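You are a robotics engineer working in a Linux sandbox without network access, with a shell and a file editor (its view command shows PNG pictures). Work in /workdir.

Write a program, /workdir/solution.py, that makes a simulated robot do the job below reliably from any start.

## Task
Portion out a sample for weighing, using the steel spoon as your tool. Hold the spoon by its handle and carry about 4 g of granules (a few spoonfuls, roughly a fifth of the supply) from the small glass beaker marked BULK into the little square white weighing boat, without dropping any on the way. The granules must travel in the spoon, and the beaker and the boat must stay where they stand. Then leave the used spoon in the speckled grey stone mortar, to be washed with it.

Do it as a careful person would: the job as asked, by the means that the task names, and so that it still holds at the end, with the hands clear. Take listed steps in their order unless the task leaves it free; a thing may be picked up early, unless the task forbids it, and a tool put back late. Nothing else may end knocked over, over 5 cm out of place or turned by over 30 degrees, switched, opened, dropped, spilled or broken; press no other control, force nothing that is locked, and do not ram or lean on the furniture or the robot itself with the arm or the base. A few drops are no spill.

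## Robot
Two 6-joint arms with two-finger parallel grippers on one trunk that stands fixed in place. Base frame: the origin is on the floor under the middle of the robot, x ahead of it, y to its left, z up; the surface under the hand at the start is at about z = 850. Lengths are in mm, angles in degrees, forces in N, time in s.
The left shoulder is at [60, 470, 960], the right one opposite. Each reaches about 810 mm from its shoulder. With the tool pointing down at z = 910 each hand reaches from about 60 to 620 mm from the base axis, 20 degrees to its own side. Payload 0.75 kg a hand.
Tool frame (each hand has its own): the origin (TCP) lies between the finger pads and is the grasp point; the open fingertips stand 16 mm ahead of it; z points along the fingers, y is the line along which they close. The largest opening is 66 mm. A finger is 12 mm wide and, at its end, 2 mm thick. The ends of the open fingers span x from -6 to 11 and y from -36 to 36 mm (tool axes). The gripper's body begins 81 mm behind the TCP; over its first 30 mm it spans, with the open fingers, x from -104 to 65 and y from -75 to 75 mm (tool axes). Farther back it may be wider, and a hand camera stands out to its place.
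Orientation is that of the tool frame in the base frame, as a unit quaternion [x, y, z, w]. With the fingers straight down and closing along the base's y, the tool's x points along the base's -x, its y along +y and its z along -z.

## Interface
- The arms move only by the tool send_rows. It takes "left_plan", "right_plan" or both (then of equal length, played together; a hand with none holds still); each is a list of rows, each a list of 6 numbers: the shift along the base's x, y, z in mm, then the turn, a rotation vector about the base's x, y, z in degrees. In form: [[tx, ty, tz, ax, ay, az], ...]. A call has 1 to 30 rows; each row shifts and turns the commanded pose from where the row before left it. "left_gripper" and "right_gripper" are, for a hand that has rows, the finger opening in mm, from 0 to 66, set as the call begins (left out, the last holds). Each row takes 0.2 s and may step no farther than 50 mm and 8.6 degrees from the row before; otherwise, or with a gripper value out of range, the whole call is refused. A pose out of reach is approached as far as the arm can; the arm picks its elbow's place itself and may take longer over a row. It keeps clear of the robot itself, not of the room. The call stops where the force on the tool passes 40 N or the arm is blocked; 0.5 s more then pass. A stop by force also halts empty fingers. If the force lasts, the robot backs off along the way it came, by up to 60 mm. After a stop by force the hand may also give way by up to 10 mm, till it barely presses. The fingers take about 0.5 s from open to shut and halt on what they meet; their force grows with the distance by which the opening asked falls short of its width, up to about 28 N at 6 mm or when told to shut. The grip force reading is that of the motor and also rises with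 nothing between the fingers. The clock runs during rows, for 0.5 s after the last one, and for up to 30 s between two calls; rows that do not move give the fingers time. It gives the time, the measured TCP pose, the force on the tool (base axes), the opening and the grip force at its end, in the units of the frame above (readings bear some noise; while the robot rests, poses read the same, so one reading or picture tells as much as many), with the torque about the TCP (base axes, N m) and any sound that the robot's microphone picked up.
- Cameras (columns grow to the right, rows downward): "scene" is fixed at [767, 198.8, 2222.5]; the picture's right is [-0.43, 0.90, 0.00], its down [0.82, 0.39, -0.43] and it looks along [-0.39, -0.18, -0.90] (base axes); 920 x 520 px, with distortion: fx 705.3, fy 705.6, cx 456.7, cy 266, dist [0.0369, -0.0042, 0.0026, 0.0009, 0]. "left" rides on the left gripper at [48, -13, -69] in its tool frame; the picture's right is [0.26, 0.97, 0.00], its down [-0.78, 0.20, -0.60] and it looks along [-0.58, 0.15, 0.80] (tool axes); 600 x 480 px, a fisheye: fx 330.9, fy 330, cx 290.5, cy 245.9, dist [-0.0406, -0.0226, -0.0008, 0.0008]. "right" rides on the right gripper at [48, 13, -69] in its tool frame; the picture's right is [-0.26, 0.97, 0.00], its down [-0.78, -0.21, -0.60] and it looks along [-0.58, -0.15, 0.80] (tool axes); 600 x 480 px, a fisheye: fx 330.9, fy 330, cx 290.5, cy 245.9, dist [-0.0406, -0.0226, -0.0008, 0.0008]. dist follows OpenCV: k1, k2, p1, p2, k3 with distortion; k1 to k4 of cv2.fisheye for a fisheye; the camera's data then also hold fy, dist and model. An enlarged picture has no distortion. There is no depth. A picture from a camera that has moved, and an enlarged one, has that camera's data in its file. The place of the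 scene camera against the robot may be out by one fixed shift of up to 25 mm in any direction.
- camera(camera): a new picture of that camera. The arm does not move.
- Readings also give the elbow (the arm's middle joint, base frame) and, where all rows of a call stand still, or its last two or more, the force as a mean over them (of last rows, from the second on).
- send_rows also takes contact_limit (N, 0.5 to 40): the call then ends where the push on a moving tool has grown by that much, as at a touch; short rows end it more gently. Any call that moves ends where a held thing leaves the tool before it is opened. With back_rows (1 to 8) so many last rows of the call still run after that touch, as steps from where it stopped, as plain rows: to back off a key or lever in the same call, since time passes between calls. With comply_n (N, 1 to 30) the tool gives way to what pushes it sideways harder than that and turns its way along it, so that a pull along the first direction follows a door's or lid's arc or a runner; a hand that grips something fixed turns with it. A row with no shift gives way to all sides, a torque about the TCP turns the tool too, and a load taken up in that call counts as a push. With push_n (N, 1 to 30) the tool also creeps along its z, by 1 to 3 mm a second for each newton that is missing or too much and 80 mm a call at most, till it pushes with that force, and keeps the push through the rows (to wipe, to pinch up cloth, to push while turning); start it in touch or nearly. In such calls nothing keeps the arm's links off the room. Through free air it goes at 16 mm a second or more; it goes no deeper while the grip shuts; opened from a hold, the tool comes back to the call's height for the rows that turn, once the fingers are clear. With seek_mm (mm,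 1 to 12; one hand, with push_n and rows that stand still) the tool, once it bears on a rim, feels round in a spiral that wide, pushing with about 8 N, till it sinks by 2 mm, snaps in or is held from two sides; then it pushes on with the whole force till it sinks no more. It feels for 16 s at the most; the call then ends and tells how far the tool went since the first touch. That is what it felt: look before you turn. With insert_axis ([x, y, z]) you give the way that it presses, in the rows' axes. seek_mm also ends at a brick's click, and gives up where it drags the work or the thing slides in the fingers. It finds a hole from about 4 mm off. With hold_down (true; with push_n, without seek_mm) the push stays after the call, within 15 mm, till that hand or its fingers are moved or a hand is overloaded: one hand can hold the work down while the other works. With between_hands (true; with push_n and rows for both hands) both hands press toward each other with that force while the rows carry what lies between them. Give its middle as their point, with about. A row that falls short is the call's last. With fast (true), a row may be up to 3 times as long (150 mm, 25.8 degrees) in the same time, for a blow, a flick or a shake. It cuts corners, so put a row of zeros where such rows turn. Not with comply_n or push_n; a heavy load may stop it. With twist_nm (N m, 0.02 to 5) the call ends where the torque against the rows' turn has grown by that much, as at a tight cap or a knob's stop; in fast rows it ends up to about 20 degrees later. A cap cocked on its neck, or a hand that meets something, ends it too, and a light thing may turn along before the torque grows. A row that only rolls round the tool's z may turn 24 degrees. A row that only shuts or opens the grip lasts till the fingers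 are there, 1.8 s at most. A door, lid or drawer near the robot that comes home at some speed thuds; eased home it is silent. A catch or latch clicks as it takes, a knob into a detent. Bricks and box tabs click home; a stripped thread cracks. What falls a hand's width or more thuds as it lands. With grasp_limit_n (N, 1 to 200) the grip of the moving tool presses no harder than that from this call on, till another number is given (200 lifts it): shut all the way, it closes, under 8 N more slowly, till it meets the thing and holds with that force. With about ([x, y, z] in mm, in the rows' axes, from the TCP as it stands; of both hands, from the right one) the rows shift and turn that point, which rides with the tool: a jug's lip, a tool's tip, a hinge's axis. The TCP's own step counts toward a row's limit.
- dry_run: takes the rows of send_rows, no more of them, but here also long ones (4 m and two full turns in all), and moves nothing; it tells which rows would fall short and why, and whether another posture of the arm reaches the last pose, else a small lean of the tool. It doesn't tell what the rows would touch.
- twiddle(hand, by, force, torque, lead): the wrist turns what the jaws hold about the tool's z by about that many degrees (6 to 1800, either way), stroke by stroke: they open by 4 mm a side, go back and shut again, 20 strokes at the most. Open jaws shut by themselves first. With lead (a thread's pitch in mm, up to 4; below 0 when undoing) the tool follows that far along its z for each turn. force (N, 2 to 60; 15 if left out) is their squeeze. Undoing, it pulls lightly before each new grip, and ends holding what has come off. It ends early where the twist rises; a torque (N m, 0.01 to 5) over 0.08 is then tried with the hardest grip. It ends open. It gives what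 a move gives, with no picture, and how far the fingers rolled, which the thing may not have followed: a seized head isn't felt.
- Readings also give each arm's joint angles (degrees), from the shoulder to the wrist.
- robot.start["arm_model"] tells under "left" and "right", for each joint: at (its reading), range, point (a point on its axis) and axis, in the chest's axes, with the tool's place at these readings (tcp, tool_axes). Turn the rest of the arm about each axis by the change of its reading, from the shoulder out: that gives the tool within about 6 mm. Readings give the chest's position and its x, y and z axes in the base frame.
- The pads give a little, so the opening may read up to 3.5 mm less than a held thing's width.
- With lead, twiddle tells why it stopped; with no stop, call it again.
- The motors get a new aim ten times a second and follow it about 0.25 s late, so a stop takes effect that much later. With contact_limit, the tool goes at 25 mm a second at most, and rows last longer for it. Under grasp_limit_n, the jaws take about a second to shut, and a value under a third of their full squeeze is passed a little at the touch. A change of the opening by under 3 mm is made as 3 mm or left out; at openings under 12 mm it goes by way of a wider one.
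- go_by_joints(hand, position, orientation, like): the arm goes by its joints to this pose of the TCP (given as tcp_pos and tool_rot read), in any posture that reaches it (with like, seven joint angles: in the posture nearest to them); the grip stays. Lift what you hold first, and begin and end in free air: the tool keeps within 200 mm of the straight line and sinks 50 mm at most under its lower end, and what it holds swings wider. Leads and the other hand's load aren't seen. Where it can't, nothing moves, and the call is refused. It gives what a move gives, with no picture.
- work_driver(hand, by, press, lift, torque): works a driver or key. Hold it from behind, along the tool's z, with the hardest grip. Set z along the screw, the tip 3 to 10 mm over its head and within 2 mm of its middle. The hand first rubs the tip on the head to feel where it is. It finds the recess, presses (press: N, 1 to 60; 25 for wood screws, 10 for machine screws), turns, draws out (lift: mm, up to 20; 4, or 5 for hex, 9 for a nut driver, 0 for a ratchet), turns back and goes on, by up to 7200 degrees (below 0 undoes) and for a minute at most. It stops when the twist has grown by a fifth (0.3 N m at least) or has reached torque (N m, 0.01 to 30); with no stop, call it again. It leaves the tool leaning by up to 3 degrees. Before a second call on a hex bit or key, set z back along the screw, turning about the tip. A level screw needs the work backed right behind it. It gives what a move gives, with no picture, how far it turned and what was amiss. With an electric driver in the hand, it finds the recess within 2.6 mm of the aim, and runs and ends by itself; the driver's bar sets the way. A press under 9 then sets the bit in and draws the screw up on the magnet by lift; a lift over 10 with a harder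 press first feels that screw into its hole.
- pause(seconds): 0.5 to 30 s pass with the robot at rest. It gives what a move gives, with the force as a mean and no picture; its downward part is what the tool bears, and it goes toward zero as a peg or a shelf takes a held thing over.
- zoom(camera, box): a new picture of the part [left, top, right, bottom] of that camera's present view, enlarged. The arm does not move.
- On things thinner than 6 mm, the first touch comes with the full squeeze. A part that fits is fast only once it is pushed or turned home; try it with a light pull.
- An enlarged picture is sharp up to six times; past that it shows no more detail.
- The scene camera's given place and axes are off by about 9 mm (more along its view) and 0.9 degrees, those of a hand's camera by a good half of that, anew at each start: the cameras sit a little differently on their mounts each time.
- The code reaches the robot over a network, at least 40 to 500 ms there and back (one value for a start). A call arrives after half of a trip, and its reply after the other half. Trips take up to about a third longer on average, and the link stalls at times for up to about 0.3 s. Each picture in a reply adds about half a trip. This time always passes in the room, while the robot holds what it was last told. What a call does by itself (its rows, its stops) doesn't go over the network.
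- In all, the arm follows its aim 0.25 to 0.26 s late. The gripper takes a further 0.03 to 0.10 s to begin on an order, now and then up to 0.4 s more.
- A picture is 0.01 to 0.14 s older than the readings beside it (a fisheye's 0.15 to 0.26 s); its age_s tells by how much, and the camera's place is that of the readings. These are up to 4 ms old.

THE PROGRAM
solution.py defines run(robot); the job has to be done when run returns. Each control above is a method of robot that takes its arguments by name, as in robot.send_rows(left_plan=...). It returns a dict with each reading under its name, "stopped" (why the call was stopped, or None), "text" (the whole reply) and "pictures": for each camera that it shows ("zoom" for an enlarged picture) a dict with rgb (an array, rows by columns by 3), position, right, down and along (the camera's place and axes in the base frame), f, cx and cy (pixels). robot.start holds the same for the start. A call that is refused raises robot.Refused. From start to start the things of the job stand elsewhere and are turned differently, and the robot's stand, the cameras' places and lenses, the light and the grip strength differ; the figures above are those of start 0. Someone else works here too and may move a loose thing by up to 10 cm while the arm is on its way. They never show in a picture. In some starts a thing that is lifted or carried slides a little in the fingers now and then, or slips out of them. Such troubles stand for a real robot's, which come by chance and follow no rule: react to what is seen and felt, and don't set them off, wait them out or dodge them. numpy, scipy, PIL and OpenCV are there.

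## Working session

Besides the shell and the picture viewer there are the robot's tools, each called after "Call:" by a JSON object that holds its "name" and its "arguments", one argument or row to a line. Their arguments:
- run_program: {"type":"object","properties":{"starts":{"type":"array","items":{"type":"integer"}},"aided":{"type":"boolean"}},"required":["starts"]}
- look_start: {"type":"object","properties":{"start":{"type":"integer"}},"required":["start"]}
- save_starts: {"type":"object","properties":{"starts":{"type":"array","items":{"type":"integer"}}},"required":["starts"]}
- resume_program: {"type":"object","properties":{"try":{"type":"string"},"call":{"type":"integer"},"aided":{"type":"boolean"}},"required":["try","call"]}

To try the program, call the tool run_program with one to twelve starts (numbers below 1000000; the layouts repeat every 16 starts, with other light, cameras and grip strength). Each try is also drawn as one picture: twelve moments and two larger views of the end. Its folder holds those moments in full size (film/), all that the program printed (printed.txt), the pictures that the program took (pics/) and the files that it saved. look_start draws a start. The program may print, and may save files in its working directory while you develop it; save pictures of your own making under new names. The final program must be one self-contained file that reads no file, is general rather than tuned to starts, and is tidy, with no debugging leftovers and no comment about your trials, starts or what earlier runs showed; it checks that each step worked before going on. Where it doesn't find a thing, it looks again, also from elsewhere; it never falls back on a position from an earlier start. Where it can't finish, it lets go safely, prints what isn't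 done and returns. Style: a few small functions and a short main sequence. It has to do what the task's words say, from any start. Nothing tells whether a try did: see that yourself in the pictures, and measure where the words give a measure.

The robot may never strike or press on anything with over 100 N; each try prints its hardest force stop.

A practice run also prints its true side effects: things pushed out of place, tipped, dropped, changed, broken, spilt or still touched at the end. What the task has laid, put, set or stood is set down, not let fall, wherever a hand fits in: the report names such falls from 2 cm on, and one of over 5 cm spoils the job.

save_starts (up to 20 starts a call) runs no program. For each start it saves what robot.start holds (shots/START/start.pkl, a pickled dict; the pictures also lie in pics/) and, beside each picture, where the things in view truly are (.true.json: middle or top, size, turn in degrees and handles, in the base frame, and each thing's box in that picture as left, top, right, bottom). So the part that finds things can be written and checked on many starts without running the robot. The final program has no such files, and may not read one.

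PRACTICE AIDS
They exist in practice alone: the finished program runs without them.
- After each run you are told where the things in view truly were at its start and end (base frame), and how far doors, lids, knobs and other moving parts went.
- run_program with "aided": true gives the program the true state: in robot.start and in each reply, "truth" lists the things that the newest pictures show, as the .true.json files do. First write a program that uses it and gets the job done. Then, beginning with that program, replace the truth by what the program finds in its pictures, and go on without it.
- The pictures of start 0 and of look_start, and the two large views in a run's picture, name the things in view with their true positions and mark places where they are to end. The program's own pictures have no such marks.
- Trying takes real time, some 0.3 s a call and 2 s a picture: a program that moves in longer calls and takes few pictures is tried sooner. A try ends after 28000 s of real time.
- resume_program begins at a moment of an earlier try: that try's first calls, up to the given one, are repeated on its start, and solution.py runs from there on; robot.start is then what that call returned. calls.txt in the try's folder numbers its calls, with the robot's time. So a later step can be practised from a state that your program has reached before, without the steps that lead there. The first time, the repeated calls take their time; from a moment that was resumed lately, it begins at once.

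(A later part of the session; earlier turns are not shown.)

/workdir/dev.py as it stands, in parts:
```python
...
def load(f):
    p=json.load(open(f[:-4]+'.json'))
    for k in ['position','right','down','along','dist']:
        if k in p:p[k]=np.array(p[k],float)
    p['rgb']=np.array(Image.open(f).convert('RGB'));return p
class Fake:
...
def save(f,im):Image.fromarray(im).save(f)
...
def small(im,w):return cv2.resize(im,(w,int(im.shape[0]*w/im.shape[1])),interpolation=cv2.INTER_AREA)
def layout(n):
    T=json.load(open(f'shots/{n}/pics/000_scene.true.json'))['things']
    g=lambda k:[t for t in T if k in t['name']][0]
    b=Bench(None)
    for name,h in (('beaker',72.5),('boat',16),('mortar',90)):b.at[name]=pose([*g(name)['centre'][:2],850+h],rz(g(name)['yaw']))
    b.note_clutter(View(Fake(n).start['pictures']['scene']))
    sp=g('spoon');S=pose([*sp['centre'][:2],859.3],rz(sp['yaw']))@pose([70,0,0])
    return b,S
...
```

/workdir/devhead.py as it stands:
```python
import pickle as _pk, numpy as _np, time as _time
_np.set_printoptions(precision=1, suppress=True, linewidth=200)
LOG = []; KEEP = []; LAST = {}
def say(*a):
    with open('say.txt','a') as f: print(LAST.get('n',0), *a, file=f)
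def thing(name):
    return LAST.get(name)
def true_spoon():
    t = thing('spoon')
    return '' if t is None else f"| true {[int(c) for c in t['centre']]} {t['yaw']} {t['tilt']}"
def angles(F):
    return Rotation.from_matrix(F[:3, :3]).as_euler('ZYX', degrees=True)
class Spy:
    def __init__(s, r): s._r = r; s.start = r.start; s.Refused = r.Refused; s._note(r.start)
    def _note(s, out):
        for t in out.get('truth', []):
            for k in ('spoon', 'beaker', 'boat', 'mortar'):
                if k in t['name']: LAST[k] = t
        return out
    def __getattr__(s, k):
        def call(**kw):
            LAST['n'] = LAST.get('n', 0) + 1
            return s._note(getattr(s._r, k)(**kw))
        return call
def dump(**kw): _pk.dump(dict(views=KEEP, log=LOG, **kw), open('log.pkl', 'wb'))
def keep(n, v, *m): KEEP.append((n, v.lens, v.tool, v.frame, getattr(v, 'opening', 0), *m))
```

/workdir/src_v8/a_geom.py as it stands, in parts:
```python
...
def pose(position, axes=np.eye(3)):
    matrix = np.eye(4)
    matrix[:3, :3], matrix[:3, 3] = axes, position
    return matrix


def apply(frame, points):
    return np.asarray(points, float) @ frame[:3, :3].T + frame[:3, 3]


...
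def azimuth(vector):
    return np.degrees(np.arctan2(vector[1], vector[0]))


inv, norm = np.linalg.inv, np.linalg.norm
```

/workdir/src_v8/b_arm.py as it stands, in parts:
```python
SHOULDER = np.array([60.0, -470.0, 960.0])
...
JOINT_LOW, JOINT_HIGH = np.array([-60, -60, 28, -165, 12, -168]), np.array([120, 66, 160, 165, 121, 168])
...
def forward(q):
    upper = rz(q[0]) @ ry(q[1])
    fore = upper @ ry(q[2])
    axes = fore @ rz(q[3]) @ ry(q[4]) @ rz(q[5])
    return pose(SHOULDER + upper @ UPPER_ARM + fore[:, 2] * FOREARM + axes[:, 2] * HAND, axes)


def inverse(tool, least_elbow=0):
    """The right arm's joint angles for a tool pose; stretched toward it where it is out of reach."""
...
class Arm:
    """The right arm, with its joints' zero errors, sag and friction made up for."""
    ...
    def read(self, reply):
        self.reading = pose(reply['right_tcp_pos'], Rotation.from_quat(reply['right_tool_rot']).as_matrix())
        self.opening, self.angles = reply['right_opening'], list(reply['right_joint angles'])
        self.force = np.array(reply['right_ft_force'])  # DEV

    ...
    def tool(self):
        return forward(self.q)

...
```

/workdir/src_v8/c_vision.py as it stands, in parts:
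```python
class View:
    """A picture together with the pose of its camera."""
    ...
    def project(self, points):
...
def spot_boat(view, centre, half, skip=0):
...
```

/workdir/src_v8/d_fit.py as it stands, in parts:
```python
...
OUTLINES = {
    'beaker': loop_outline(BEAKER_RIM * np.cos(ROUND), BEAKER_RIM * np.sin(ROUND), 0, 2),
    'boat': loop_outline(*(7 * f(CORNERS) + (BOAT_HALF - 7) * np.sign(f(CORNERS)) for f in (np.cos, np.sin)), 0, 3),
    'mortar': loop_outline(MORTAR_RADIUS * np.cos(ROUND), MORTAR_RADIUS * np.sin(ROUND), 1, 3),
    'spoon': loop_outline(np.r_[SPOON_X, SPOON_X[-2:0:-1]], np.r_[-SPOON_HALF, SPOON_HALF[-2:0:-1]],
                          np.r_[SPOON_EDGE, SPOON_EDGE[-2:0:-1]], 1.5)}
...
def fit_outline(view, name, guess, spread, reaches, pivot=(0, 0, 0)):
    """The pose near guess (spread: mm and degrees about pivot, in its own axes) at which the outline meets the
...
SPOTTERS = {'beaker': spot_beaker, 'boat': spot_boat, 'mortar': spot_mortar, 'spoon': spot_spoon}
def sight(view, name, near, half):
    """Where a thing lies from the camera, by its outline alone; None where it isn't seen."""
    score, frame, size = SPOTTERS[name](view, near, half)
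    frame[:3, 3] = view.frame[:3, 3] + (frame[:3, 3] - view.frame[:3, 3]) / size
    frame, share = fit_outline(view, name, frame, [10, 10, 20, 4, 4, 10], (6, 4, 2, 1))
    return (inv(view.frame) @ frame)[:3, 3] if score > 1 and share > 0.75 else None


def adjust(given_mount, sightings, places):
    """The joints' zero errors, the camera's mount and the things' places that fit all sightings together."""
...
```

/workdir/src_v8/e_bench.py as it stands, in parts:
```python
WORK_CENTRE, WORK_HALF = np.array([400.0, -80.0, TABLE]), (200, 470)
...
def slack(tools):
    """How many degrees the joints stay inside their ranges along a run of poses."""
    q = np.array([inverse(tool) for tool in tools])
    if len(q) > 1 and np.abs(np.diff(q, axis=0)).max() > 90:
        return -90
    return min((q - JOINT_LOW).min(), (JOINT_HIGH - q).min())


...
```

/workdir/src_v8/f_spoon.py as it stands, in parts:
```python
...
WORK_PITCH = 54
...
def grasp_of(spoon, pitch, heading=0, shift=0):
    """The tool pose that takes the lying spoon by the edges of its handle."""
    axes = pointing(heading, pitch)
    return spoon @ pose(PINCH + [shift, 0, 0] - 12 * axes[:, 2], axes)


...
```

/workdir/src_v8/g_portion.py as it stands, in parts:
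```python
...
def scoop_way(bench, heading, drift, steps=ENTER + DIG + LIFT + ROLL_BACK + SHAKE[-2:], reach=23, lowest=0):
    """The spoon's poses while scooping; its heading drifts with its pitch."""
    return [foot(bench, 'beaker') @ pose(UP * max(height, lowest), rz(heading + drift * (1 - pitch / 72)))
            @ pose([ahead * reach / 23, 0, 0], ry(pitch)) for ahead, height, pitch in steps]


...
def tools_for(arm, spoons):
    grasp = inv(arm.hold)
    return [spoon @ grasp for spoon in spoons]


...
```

View /workdir/v/b.png

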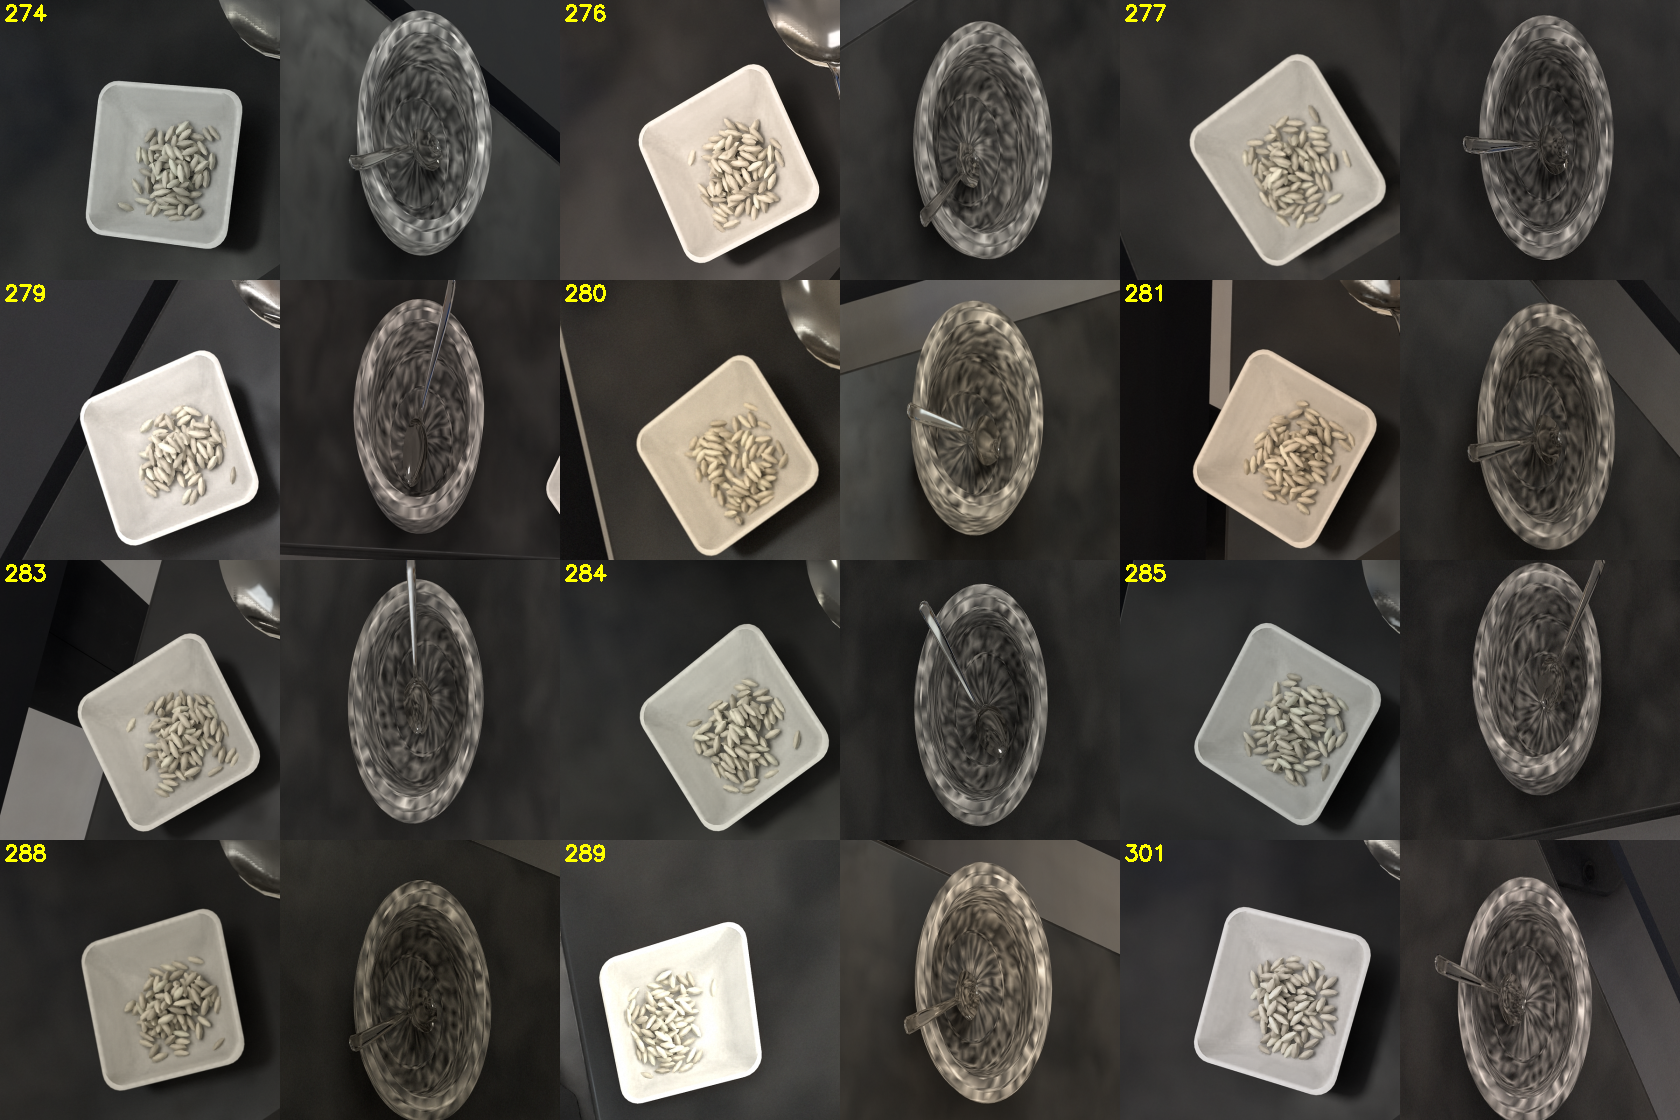

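View /workdir/v/a.png

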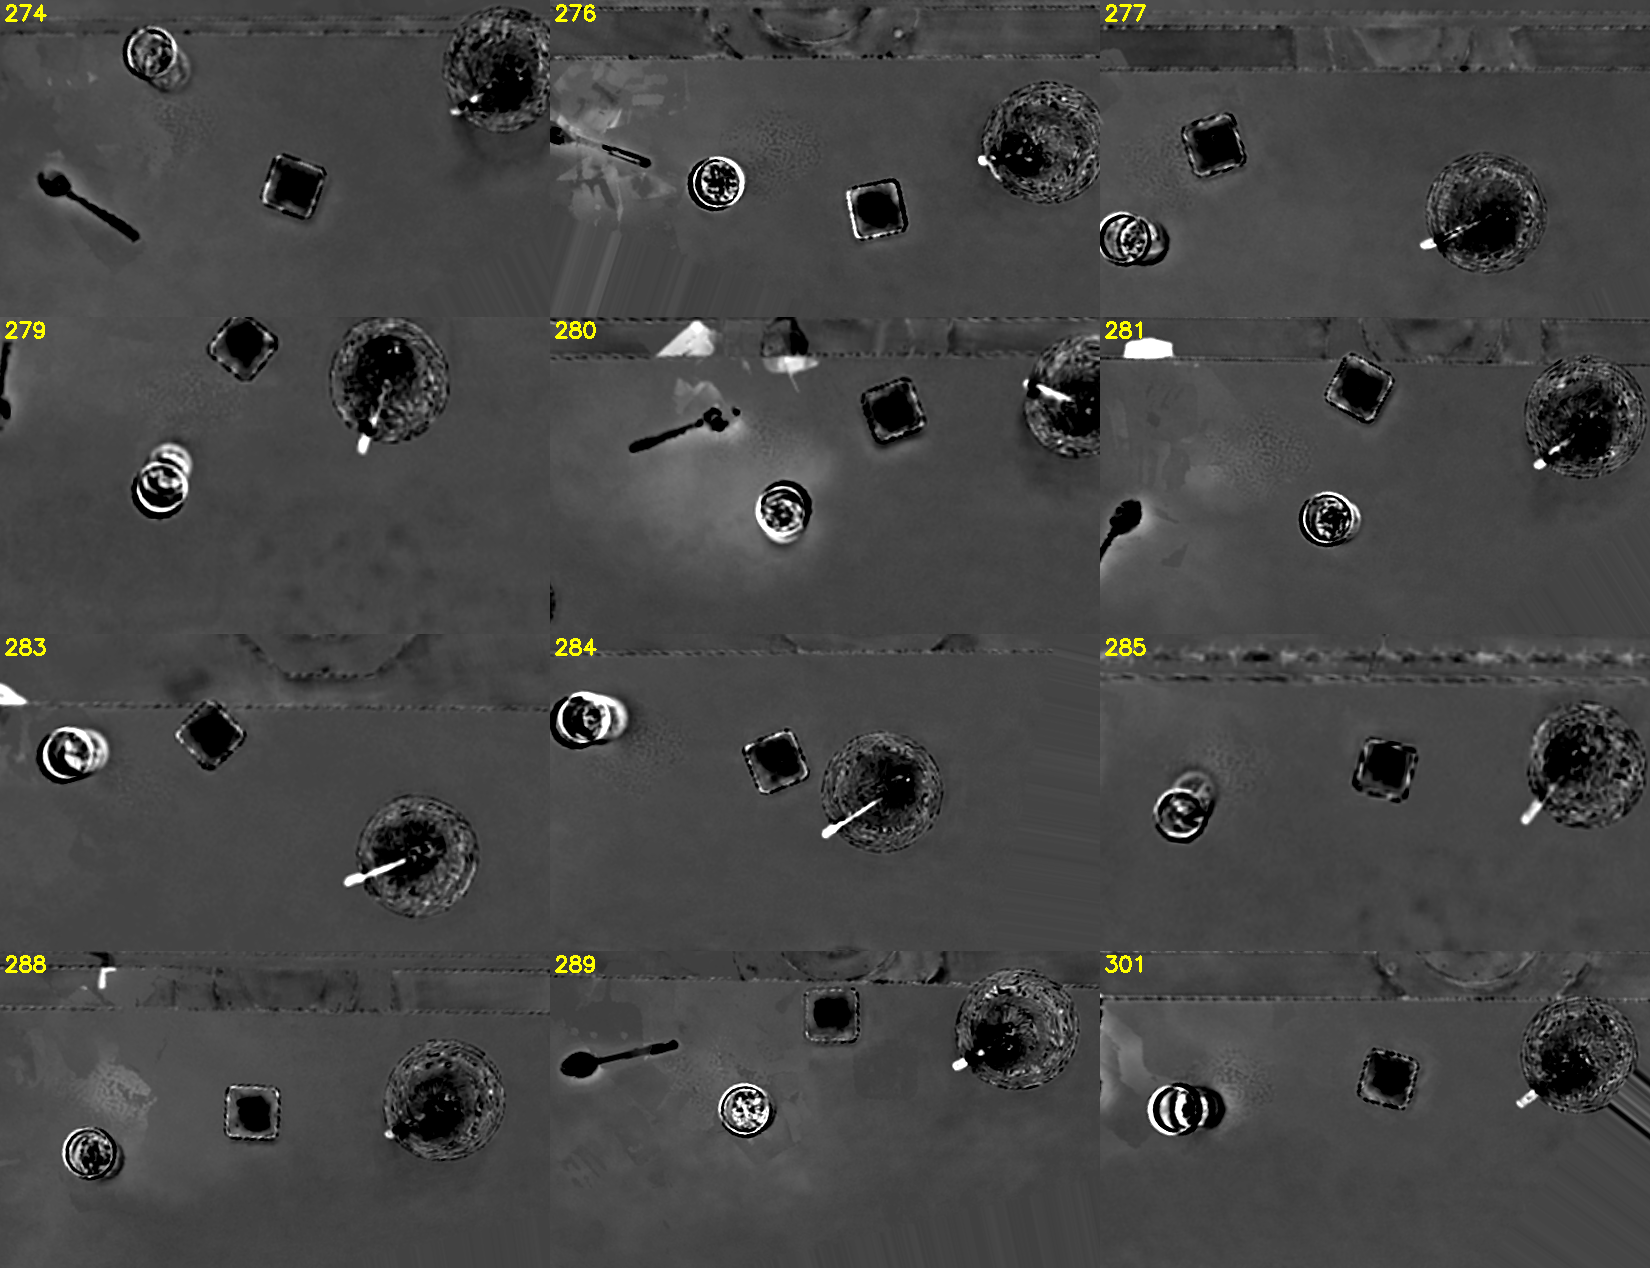

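View /workdir/v/d.png

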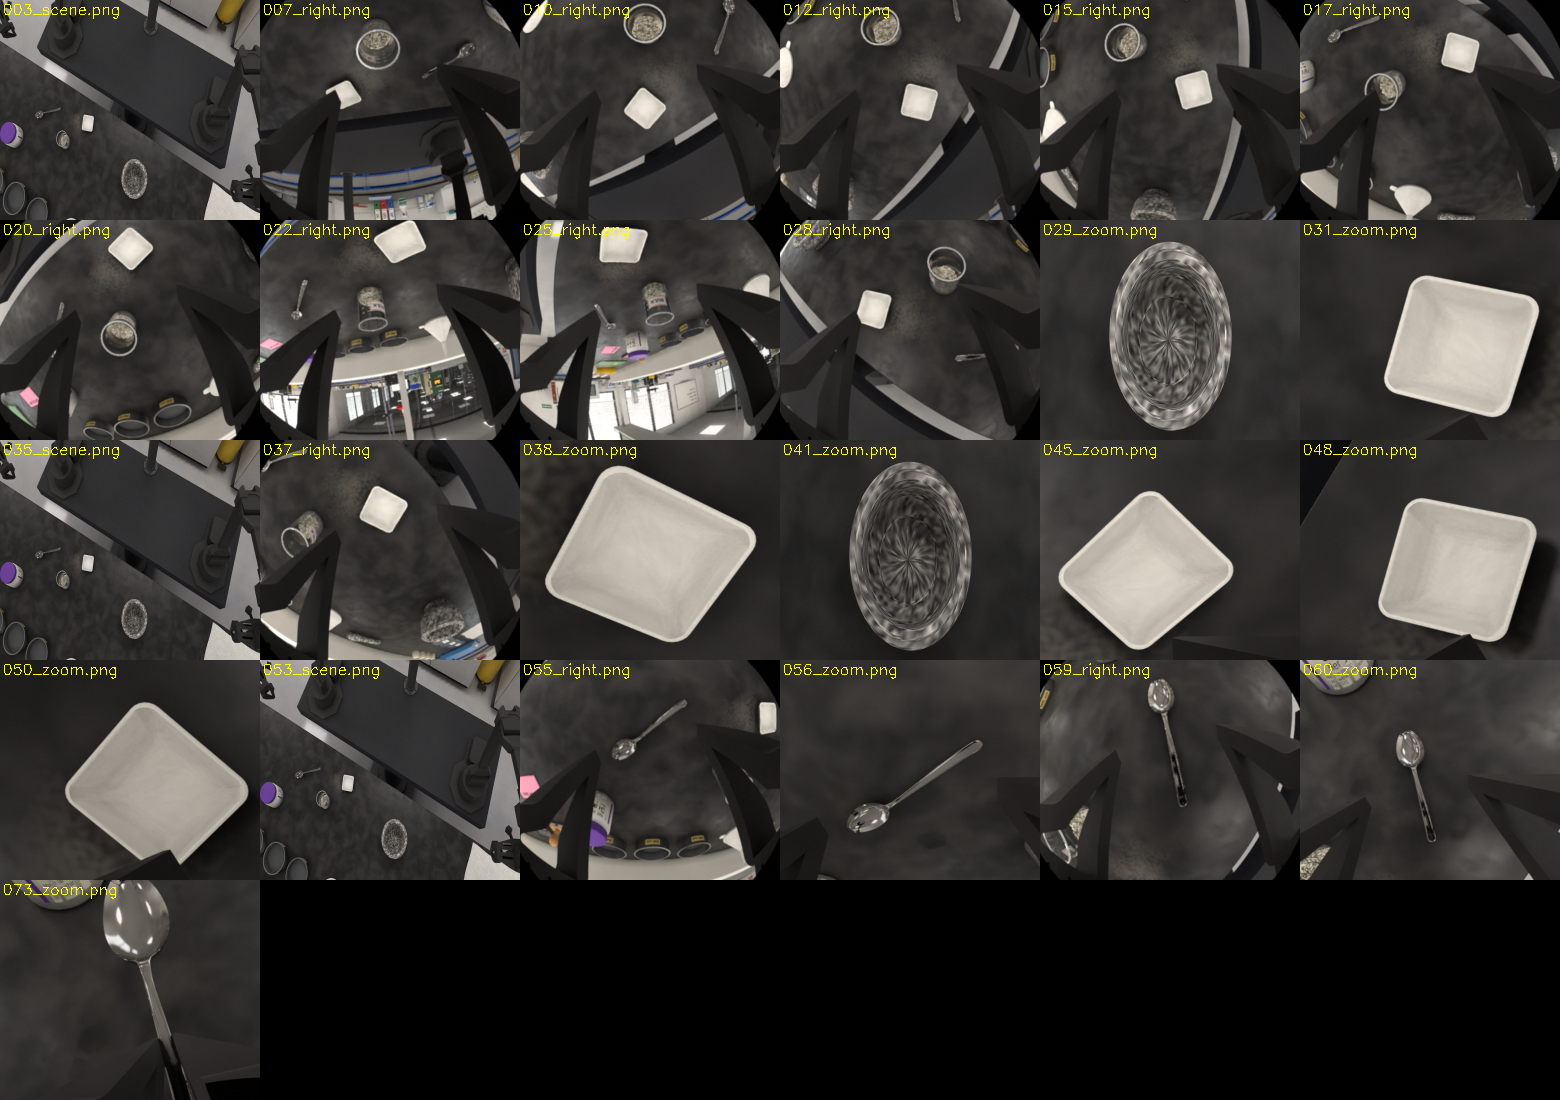

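```bash
cd /workdir && cat > t51.py <<'E'
exec(open('dev.py').read())
from multiprocessing import Pool
cv2.setNumThreads(1)
seen=pickle.load(open('overheads.pkl','rb'))
for r in glob.glob('runs/096_*'):seen[int(r.split('start')[1])]=r
def one(a):
    n,r=a;f=sorted(glob.glob(r+'/pics/*scene.png'))[1];v=View(load(f))
    T=json.load(open(f'shots/{n%16}/pics/000_scene.true.json'))['things'];t=[t for t in T if 'boat' in t['name']][0]
    F=spot_boat(v,WORK_CENTRE,WORK_HALF)[1]
    return n,(azimuth(F[:3,0])-t['yaw']+45)%90-45
with Pool(2) as p:R=np.array(p.map(one,list(seen.items())))
print(np.percentile(np.abs(R[:,1]),[50,90,100]),R[np.argsort(-np.abs(R[:,1]))[:5]],R[R[:,0]==277])
# replay the survey's calibration for 277
r='runs/096_start277/pics/'
st=dict(Fake(0).start);v0=View(load(r+'000_right.png'))
arm=Arm(Fake(5));print(arm.given_mount[:3,3])
o=View(load(r+'003_scene.png'));at={k:SPOTTERS[k](o,WORK_CENTRE,WORK_HALF)[1] for k in ('beaker','boat')}
rough={k:at[k][:3,3].copy() for k in at};places=rough;S=[];zero=np.zeros(6);mount=arm.given_mount
def view(f):
    v=View(load(f));v.angles=inverse(v.given@inv(arm.given_mount));v.opening=66;v.tool=forward(v.angles+zero);v.frame=v.tool@mount;return v
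for f in sorted(glob.glob(r+'*right.png'))[1:10]:
    v=view(f)
    for k in places:
        s=sight(v,k,places[k],60 if S else 90);S+=[] if s is None else [(v.angles,k,s)]
    if S:zero,mount,places,err=adjust(arm.given_mount,S,rough)
print(len(S),zero,places,err)
v=view(r+'031_zoom.png');g=pose(places['boat'],at['boat'][:3,:3])
f,s=fit_outline(v,'boat',g,[6,6,.2,.1,.1,5],(8,5,3,1.5,1));print(s,(f-g)[:3,3],azimuth(f[:3,0]),azimuth(g[:3,0]))
f2,s=fit_outline(v,'boat',g,[6,6,3,.1,.1,5],(8,5,3,1.5,1));print(s,(f2-g)[:3,3],azimuth(f2[:3,0]))
im=v.rgb.copy()
for F_,c in ((f,(255,0,0)),(g,(0,255,0))):
    for p in v.project(apply(F_,OUTLINES['boat'][0])):cv2.circle(im,tuple(p.astype(int)),3,c,-1)
save('v/a.png',small(im,450))
E
python t51.py
```

```text
[2. 3. 4.] [[  7.  -4.]
 [ 12.   3.]
 [ 13.   3.]
 [123.   3.]
 [110.   3.]] [[277.   1.]]
[ 49.03  11.82 -69.36]
18 [ 0.   -0.21 -0.71 -0.69  4.3   4.62] {'beaker': array([ 444.33, -245.73,  925.15]), 'boat': array([ 331.75, -163.13,  868.65])} [1.22 0.82 0.15 0.17 0.06 0.09 0.19 0.17 0.2  0.17 0.33 0.17 0.82 0.34 0.47 0.36 0.67 1.2 ]
0.9102564102564102 [ 0.07 -0.72 -2.82] 16.82697322431629 18.0
1.0 [ 0.07  1.07 -4.85] 16.70074580209109
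```

View /workdir/v/a.png

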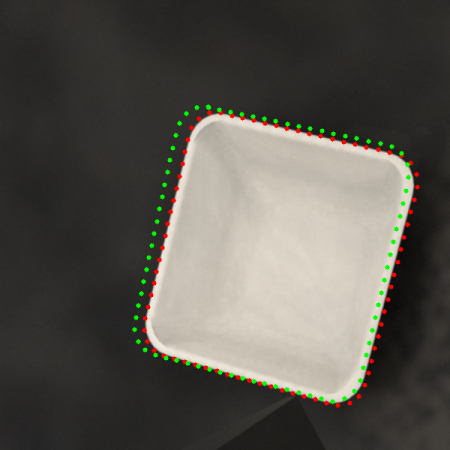

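```bash
cd /workdir && cat > t52.py <<'E'
exec(open('dev.py').read())
from multiprocessing import Pool
say=lambda *a:None
for n in range(16):
    b,S=layout(n);T=json.load(open(f'shots/{n}/pics/000_scene.true.json'))['things'];j=[t['centre'] for t in T if 'jar cap' in t['name']]
    print(n,j and j[0][:2],*[(b.at[k][:2,3]-(j[0][:2] if j else 0)).round().tolist() for k in ('beaker','boat','mortar')],[round(norm(b.at[k][:2,3]-SHOULDER[:2])) for k in ('beaker','boat','mortar')])
arm=Arm(Fake(0));arm.hold=inv(grasp_of(np.eye(4),WORK_PITCH))
b,S=layout(8)
for d in (530,550,565,580,600,620,640):
    b.at['beaker']=pose([60+d*.7,-470+d*.714,922.5]);R=[]
    for h,dr in product(range(0,360,10),range(-100,101,20)):
        t=tools_for(arm,scoop_way(b,h,dr));q=np.array([inverse(x) for x in t])
        R.append((slack(t),h,dr,(q-JOINT_LOW).min(0).round().tolist(),(JOINT_HIGH-q).min(0).round().tolist()))
    print(d,max(r for r in R if abs(r[2])<=60));print('   ',max(R))
E
timeout 500 python t52.py
```

```text
0 [548.0, -500.0] [-119.0, 285.0] [-174.0, 465.0] [-180.0, 681.0] [449, 536, 720]
1 [] [406.0, -67.0] [291.0, 24.0] [310.0, 231.0] [531, 545, 744]
2 [498.0, -450.0] [-254.0, 294.0] [-111.0, 448.0] [-231.0, 696.0] [364, 571, 745]
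3 [548.0, -350.0] [-254.0, 263.0] [-144.0, 377.0] [-135.0, 606.0] [449, 604, 807]
4 [548.0, -350.0] [-150.0, 230.0] [-117.0, 417.0] [-195.0, 599.0] [487, 653, 776]
5 [548.0, -500.0] [-93.0, 256.0] [-206.0, 339.0] [-120.0, 658.0] [455, 418, 728]
6 [548.0, -450.0] [-118.0, 309.0] [-207.0, 393.0] [-173.0, 576.0] [495, 500, 674]
7 [498.0, -400.0] [-105.0, 263.0] [-256.0, 354.0] [-237.0, 524.0] [471, 461, 627]
8 [] [447.0, -77.0] [321.0, 52.0] [323.0, 266.0] [552, 584, 782]
9 [548.0, -450.0] [-108.0, 382.0] [-264.0, 409.0] [-223.0, 665.0] [553, 484, 734]
10 [548.0, -450.0] [-228.0, 356.0] [-128.0, 400.0] [-108.0, 675.0] [457, 553, 792]
11 [598.0, -500.0] [-240.0, 246.0] [-265.0, 401.0] [-134.0, 645.0] [368, 461, 736]
12 [548.0, -500.0] [-217.0, 249.0] [-169.0, 462.0] [-138.0, 592.0] [348, 537, 662]
13 [] [385.0, -235.0] [348.0, -4.0] [320.0, 231.0] [401, 548, 748]
14 [498.0, -450.0] [-247.0, 365.0] [-137.0, 419.0] [-223.0, 579.0] [430, 532, 636]
15 [598.0, -450.0] [-233.0, 323.0] [-117.0, 486.0] [-224.0, 625.0] [459, 658, 717]
530 (np.float64(21.667950876261926), 160, -60, [82.0, 75.0, 22.0, 128.0, 36.0, 227.0], [65.0, 28.0, 42.0, 82.0, 28.0, 75.0])
    (np.float64(21.667950876261926), 160, -60, [82.0, 75.0, 22.0, 128.0, 36.0, 227.0], [65.0, 28.0, 42.0, 82.0, 28.0, 75.0])
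550 (np.float64(9.128346782267002), 160, -60, [83.0, 77.0, 9.0, 129.0, 35.0, 229.0], [65.0, 22.0, 47.0, 82.0, 22.0, 73.0])
    (np.float64(9.128346782267002), 170, -80, [86.0, 70.0, 9.0, 129.0, 18.0, 220.0], [66.0, 22.0, 35.0, 58.0, 22.0, 68.0])
565 (np.float64(-8.51532673175349), 160, -60, [84.0, 79.0, -9.0, 129.0, 35.0, 231.0], [65.0, 13.0, 50.0, 83.0, 14.0, 72.0])
    (np.float64(-8.51532673175349), 170, -80, [86.0, 72.0, -9.0, 130.0, 17.0, 222.0], [66.0, 13.0, 38.0, 60.0, 14.0, 67.0])
580 (np.float64(-16.772729456960345), 350, 20, [99.0, 78.0, -17.0, 77.0, 28.0, 38.0], [56.0, 1.0, 48.0, 132.0, -5.0, 231.0])
    (np.float64(-16.772729456960345), 350, 20, [99.0, 78.0, -17.0, 77.0, 28.0, 38.0], [56.0, 1.0, 48.0, 132.0, -5.0, 231.0])
600 (np.float64(-16.772729456960345), 350, 20, [99.0, 81.0, -17.0, 79.0, 27.0, 37.0], [57.0, 1.0, 53.0, 132.0, -4.0, 234.0])
    (np.float64(-16.772729456960345), 350, 20, [99.0, 81.0, -17.0, 79.0, 27.0, 37.0], [57.0, 1.0, 53.0, 132.0, -4.0, 234.0])
620 (np.float64(-16.772729456960345), 350, 20, [99.0, 84.0, -17.0, 81.0, 26.0, 37.0], [57.0, 0.0, 58.0, 132.0, -4.0, 238.0])
    (np.float64(-16.772729456960345), 350, 20, [99.0, 84.0, -17.0, 81.0, 26.0, 37.0], [57.0, 0.0, 58.0, 132.0, -4.0, 238.0])
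640 (np.float64(-16.772729456960345), 350, 20, [99.0, 87.0, -17.0, 84.0, 26.0, 36.0], [58.0, -0.0, 63.0, 132.0, -3.0, 241.0])
    (np.float64(-16.772729456960345), 350, 20, [99.0, 87.0, -17.0, 84.0, 26.0, 36.0], [58.0, -0.0, 63.0, 132.0, -3.0, 241.0])
```

```bash
cd /workdir && cmp solution.py final_v8.py
```

```text
(no output)
```

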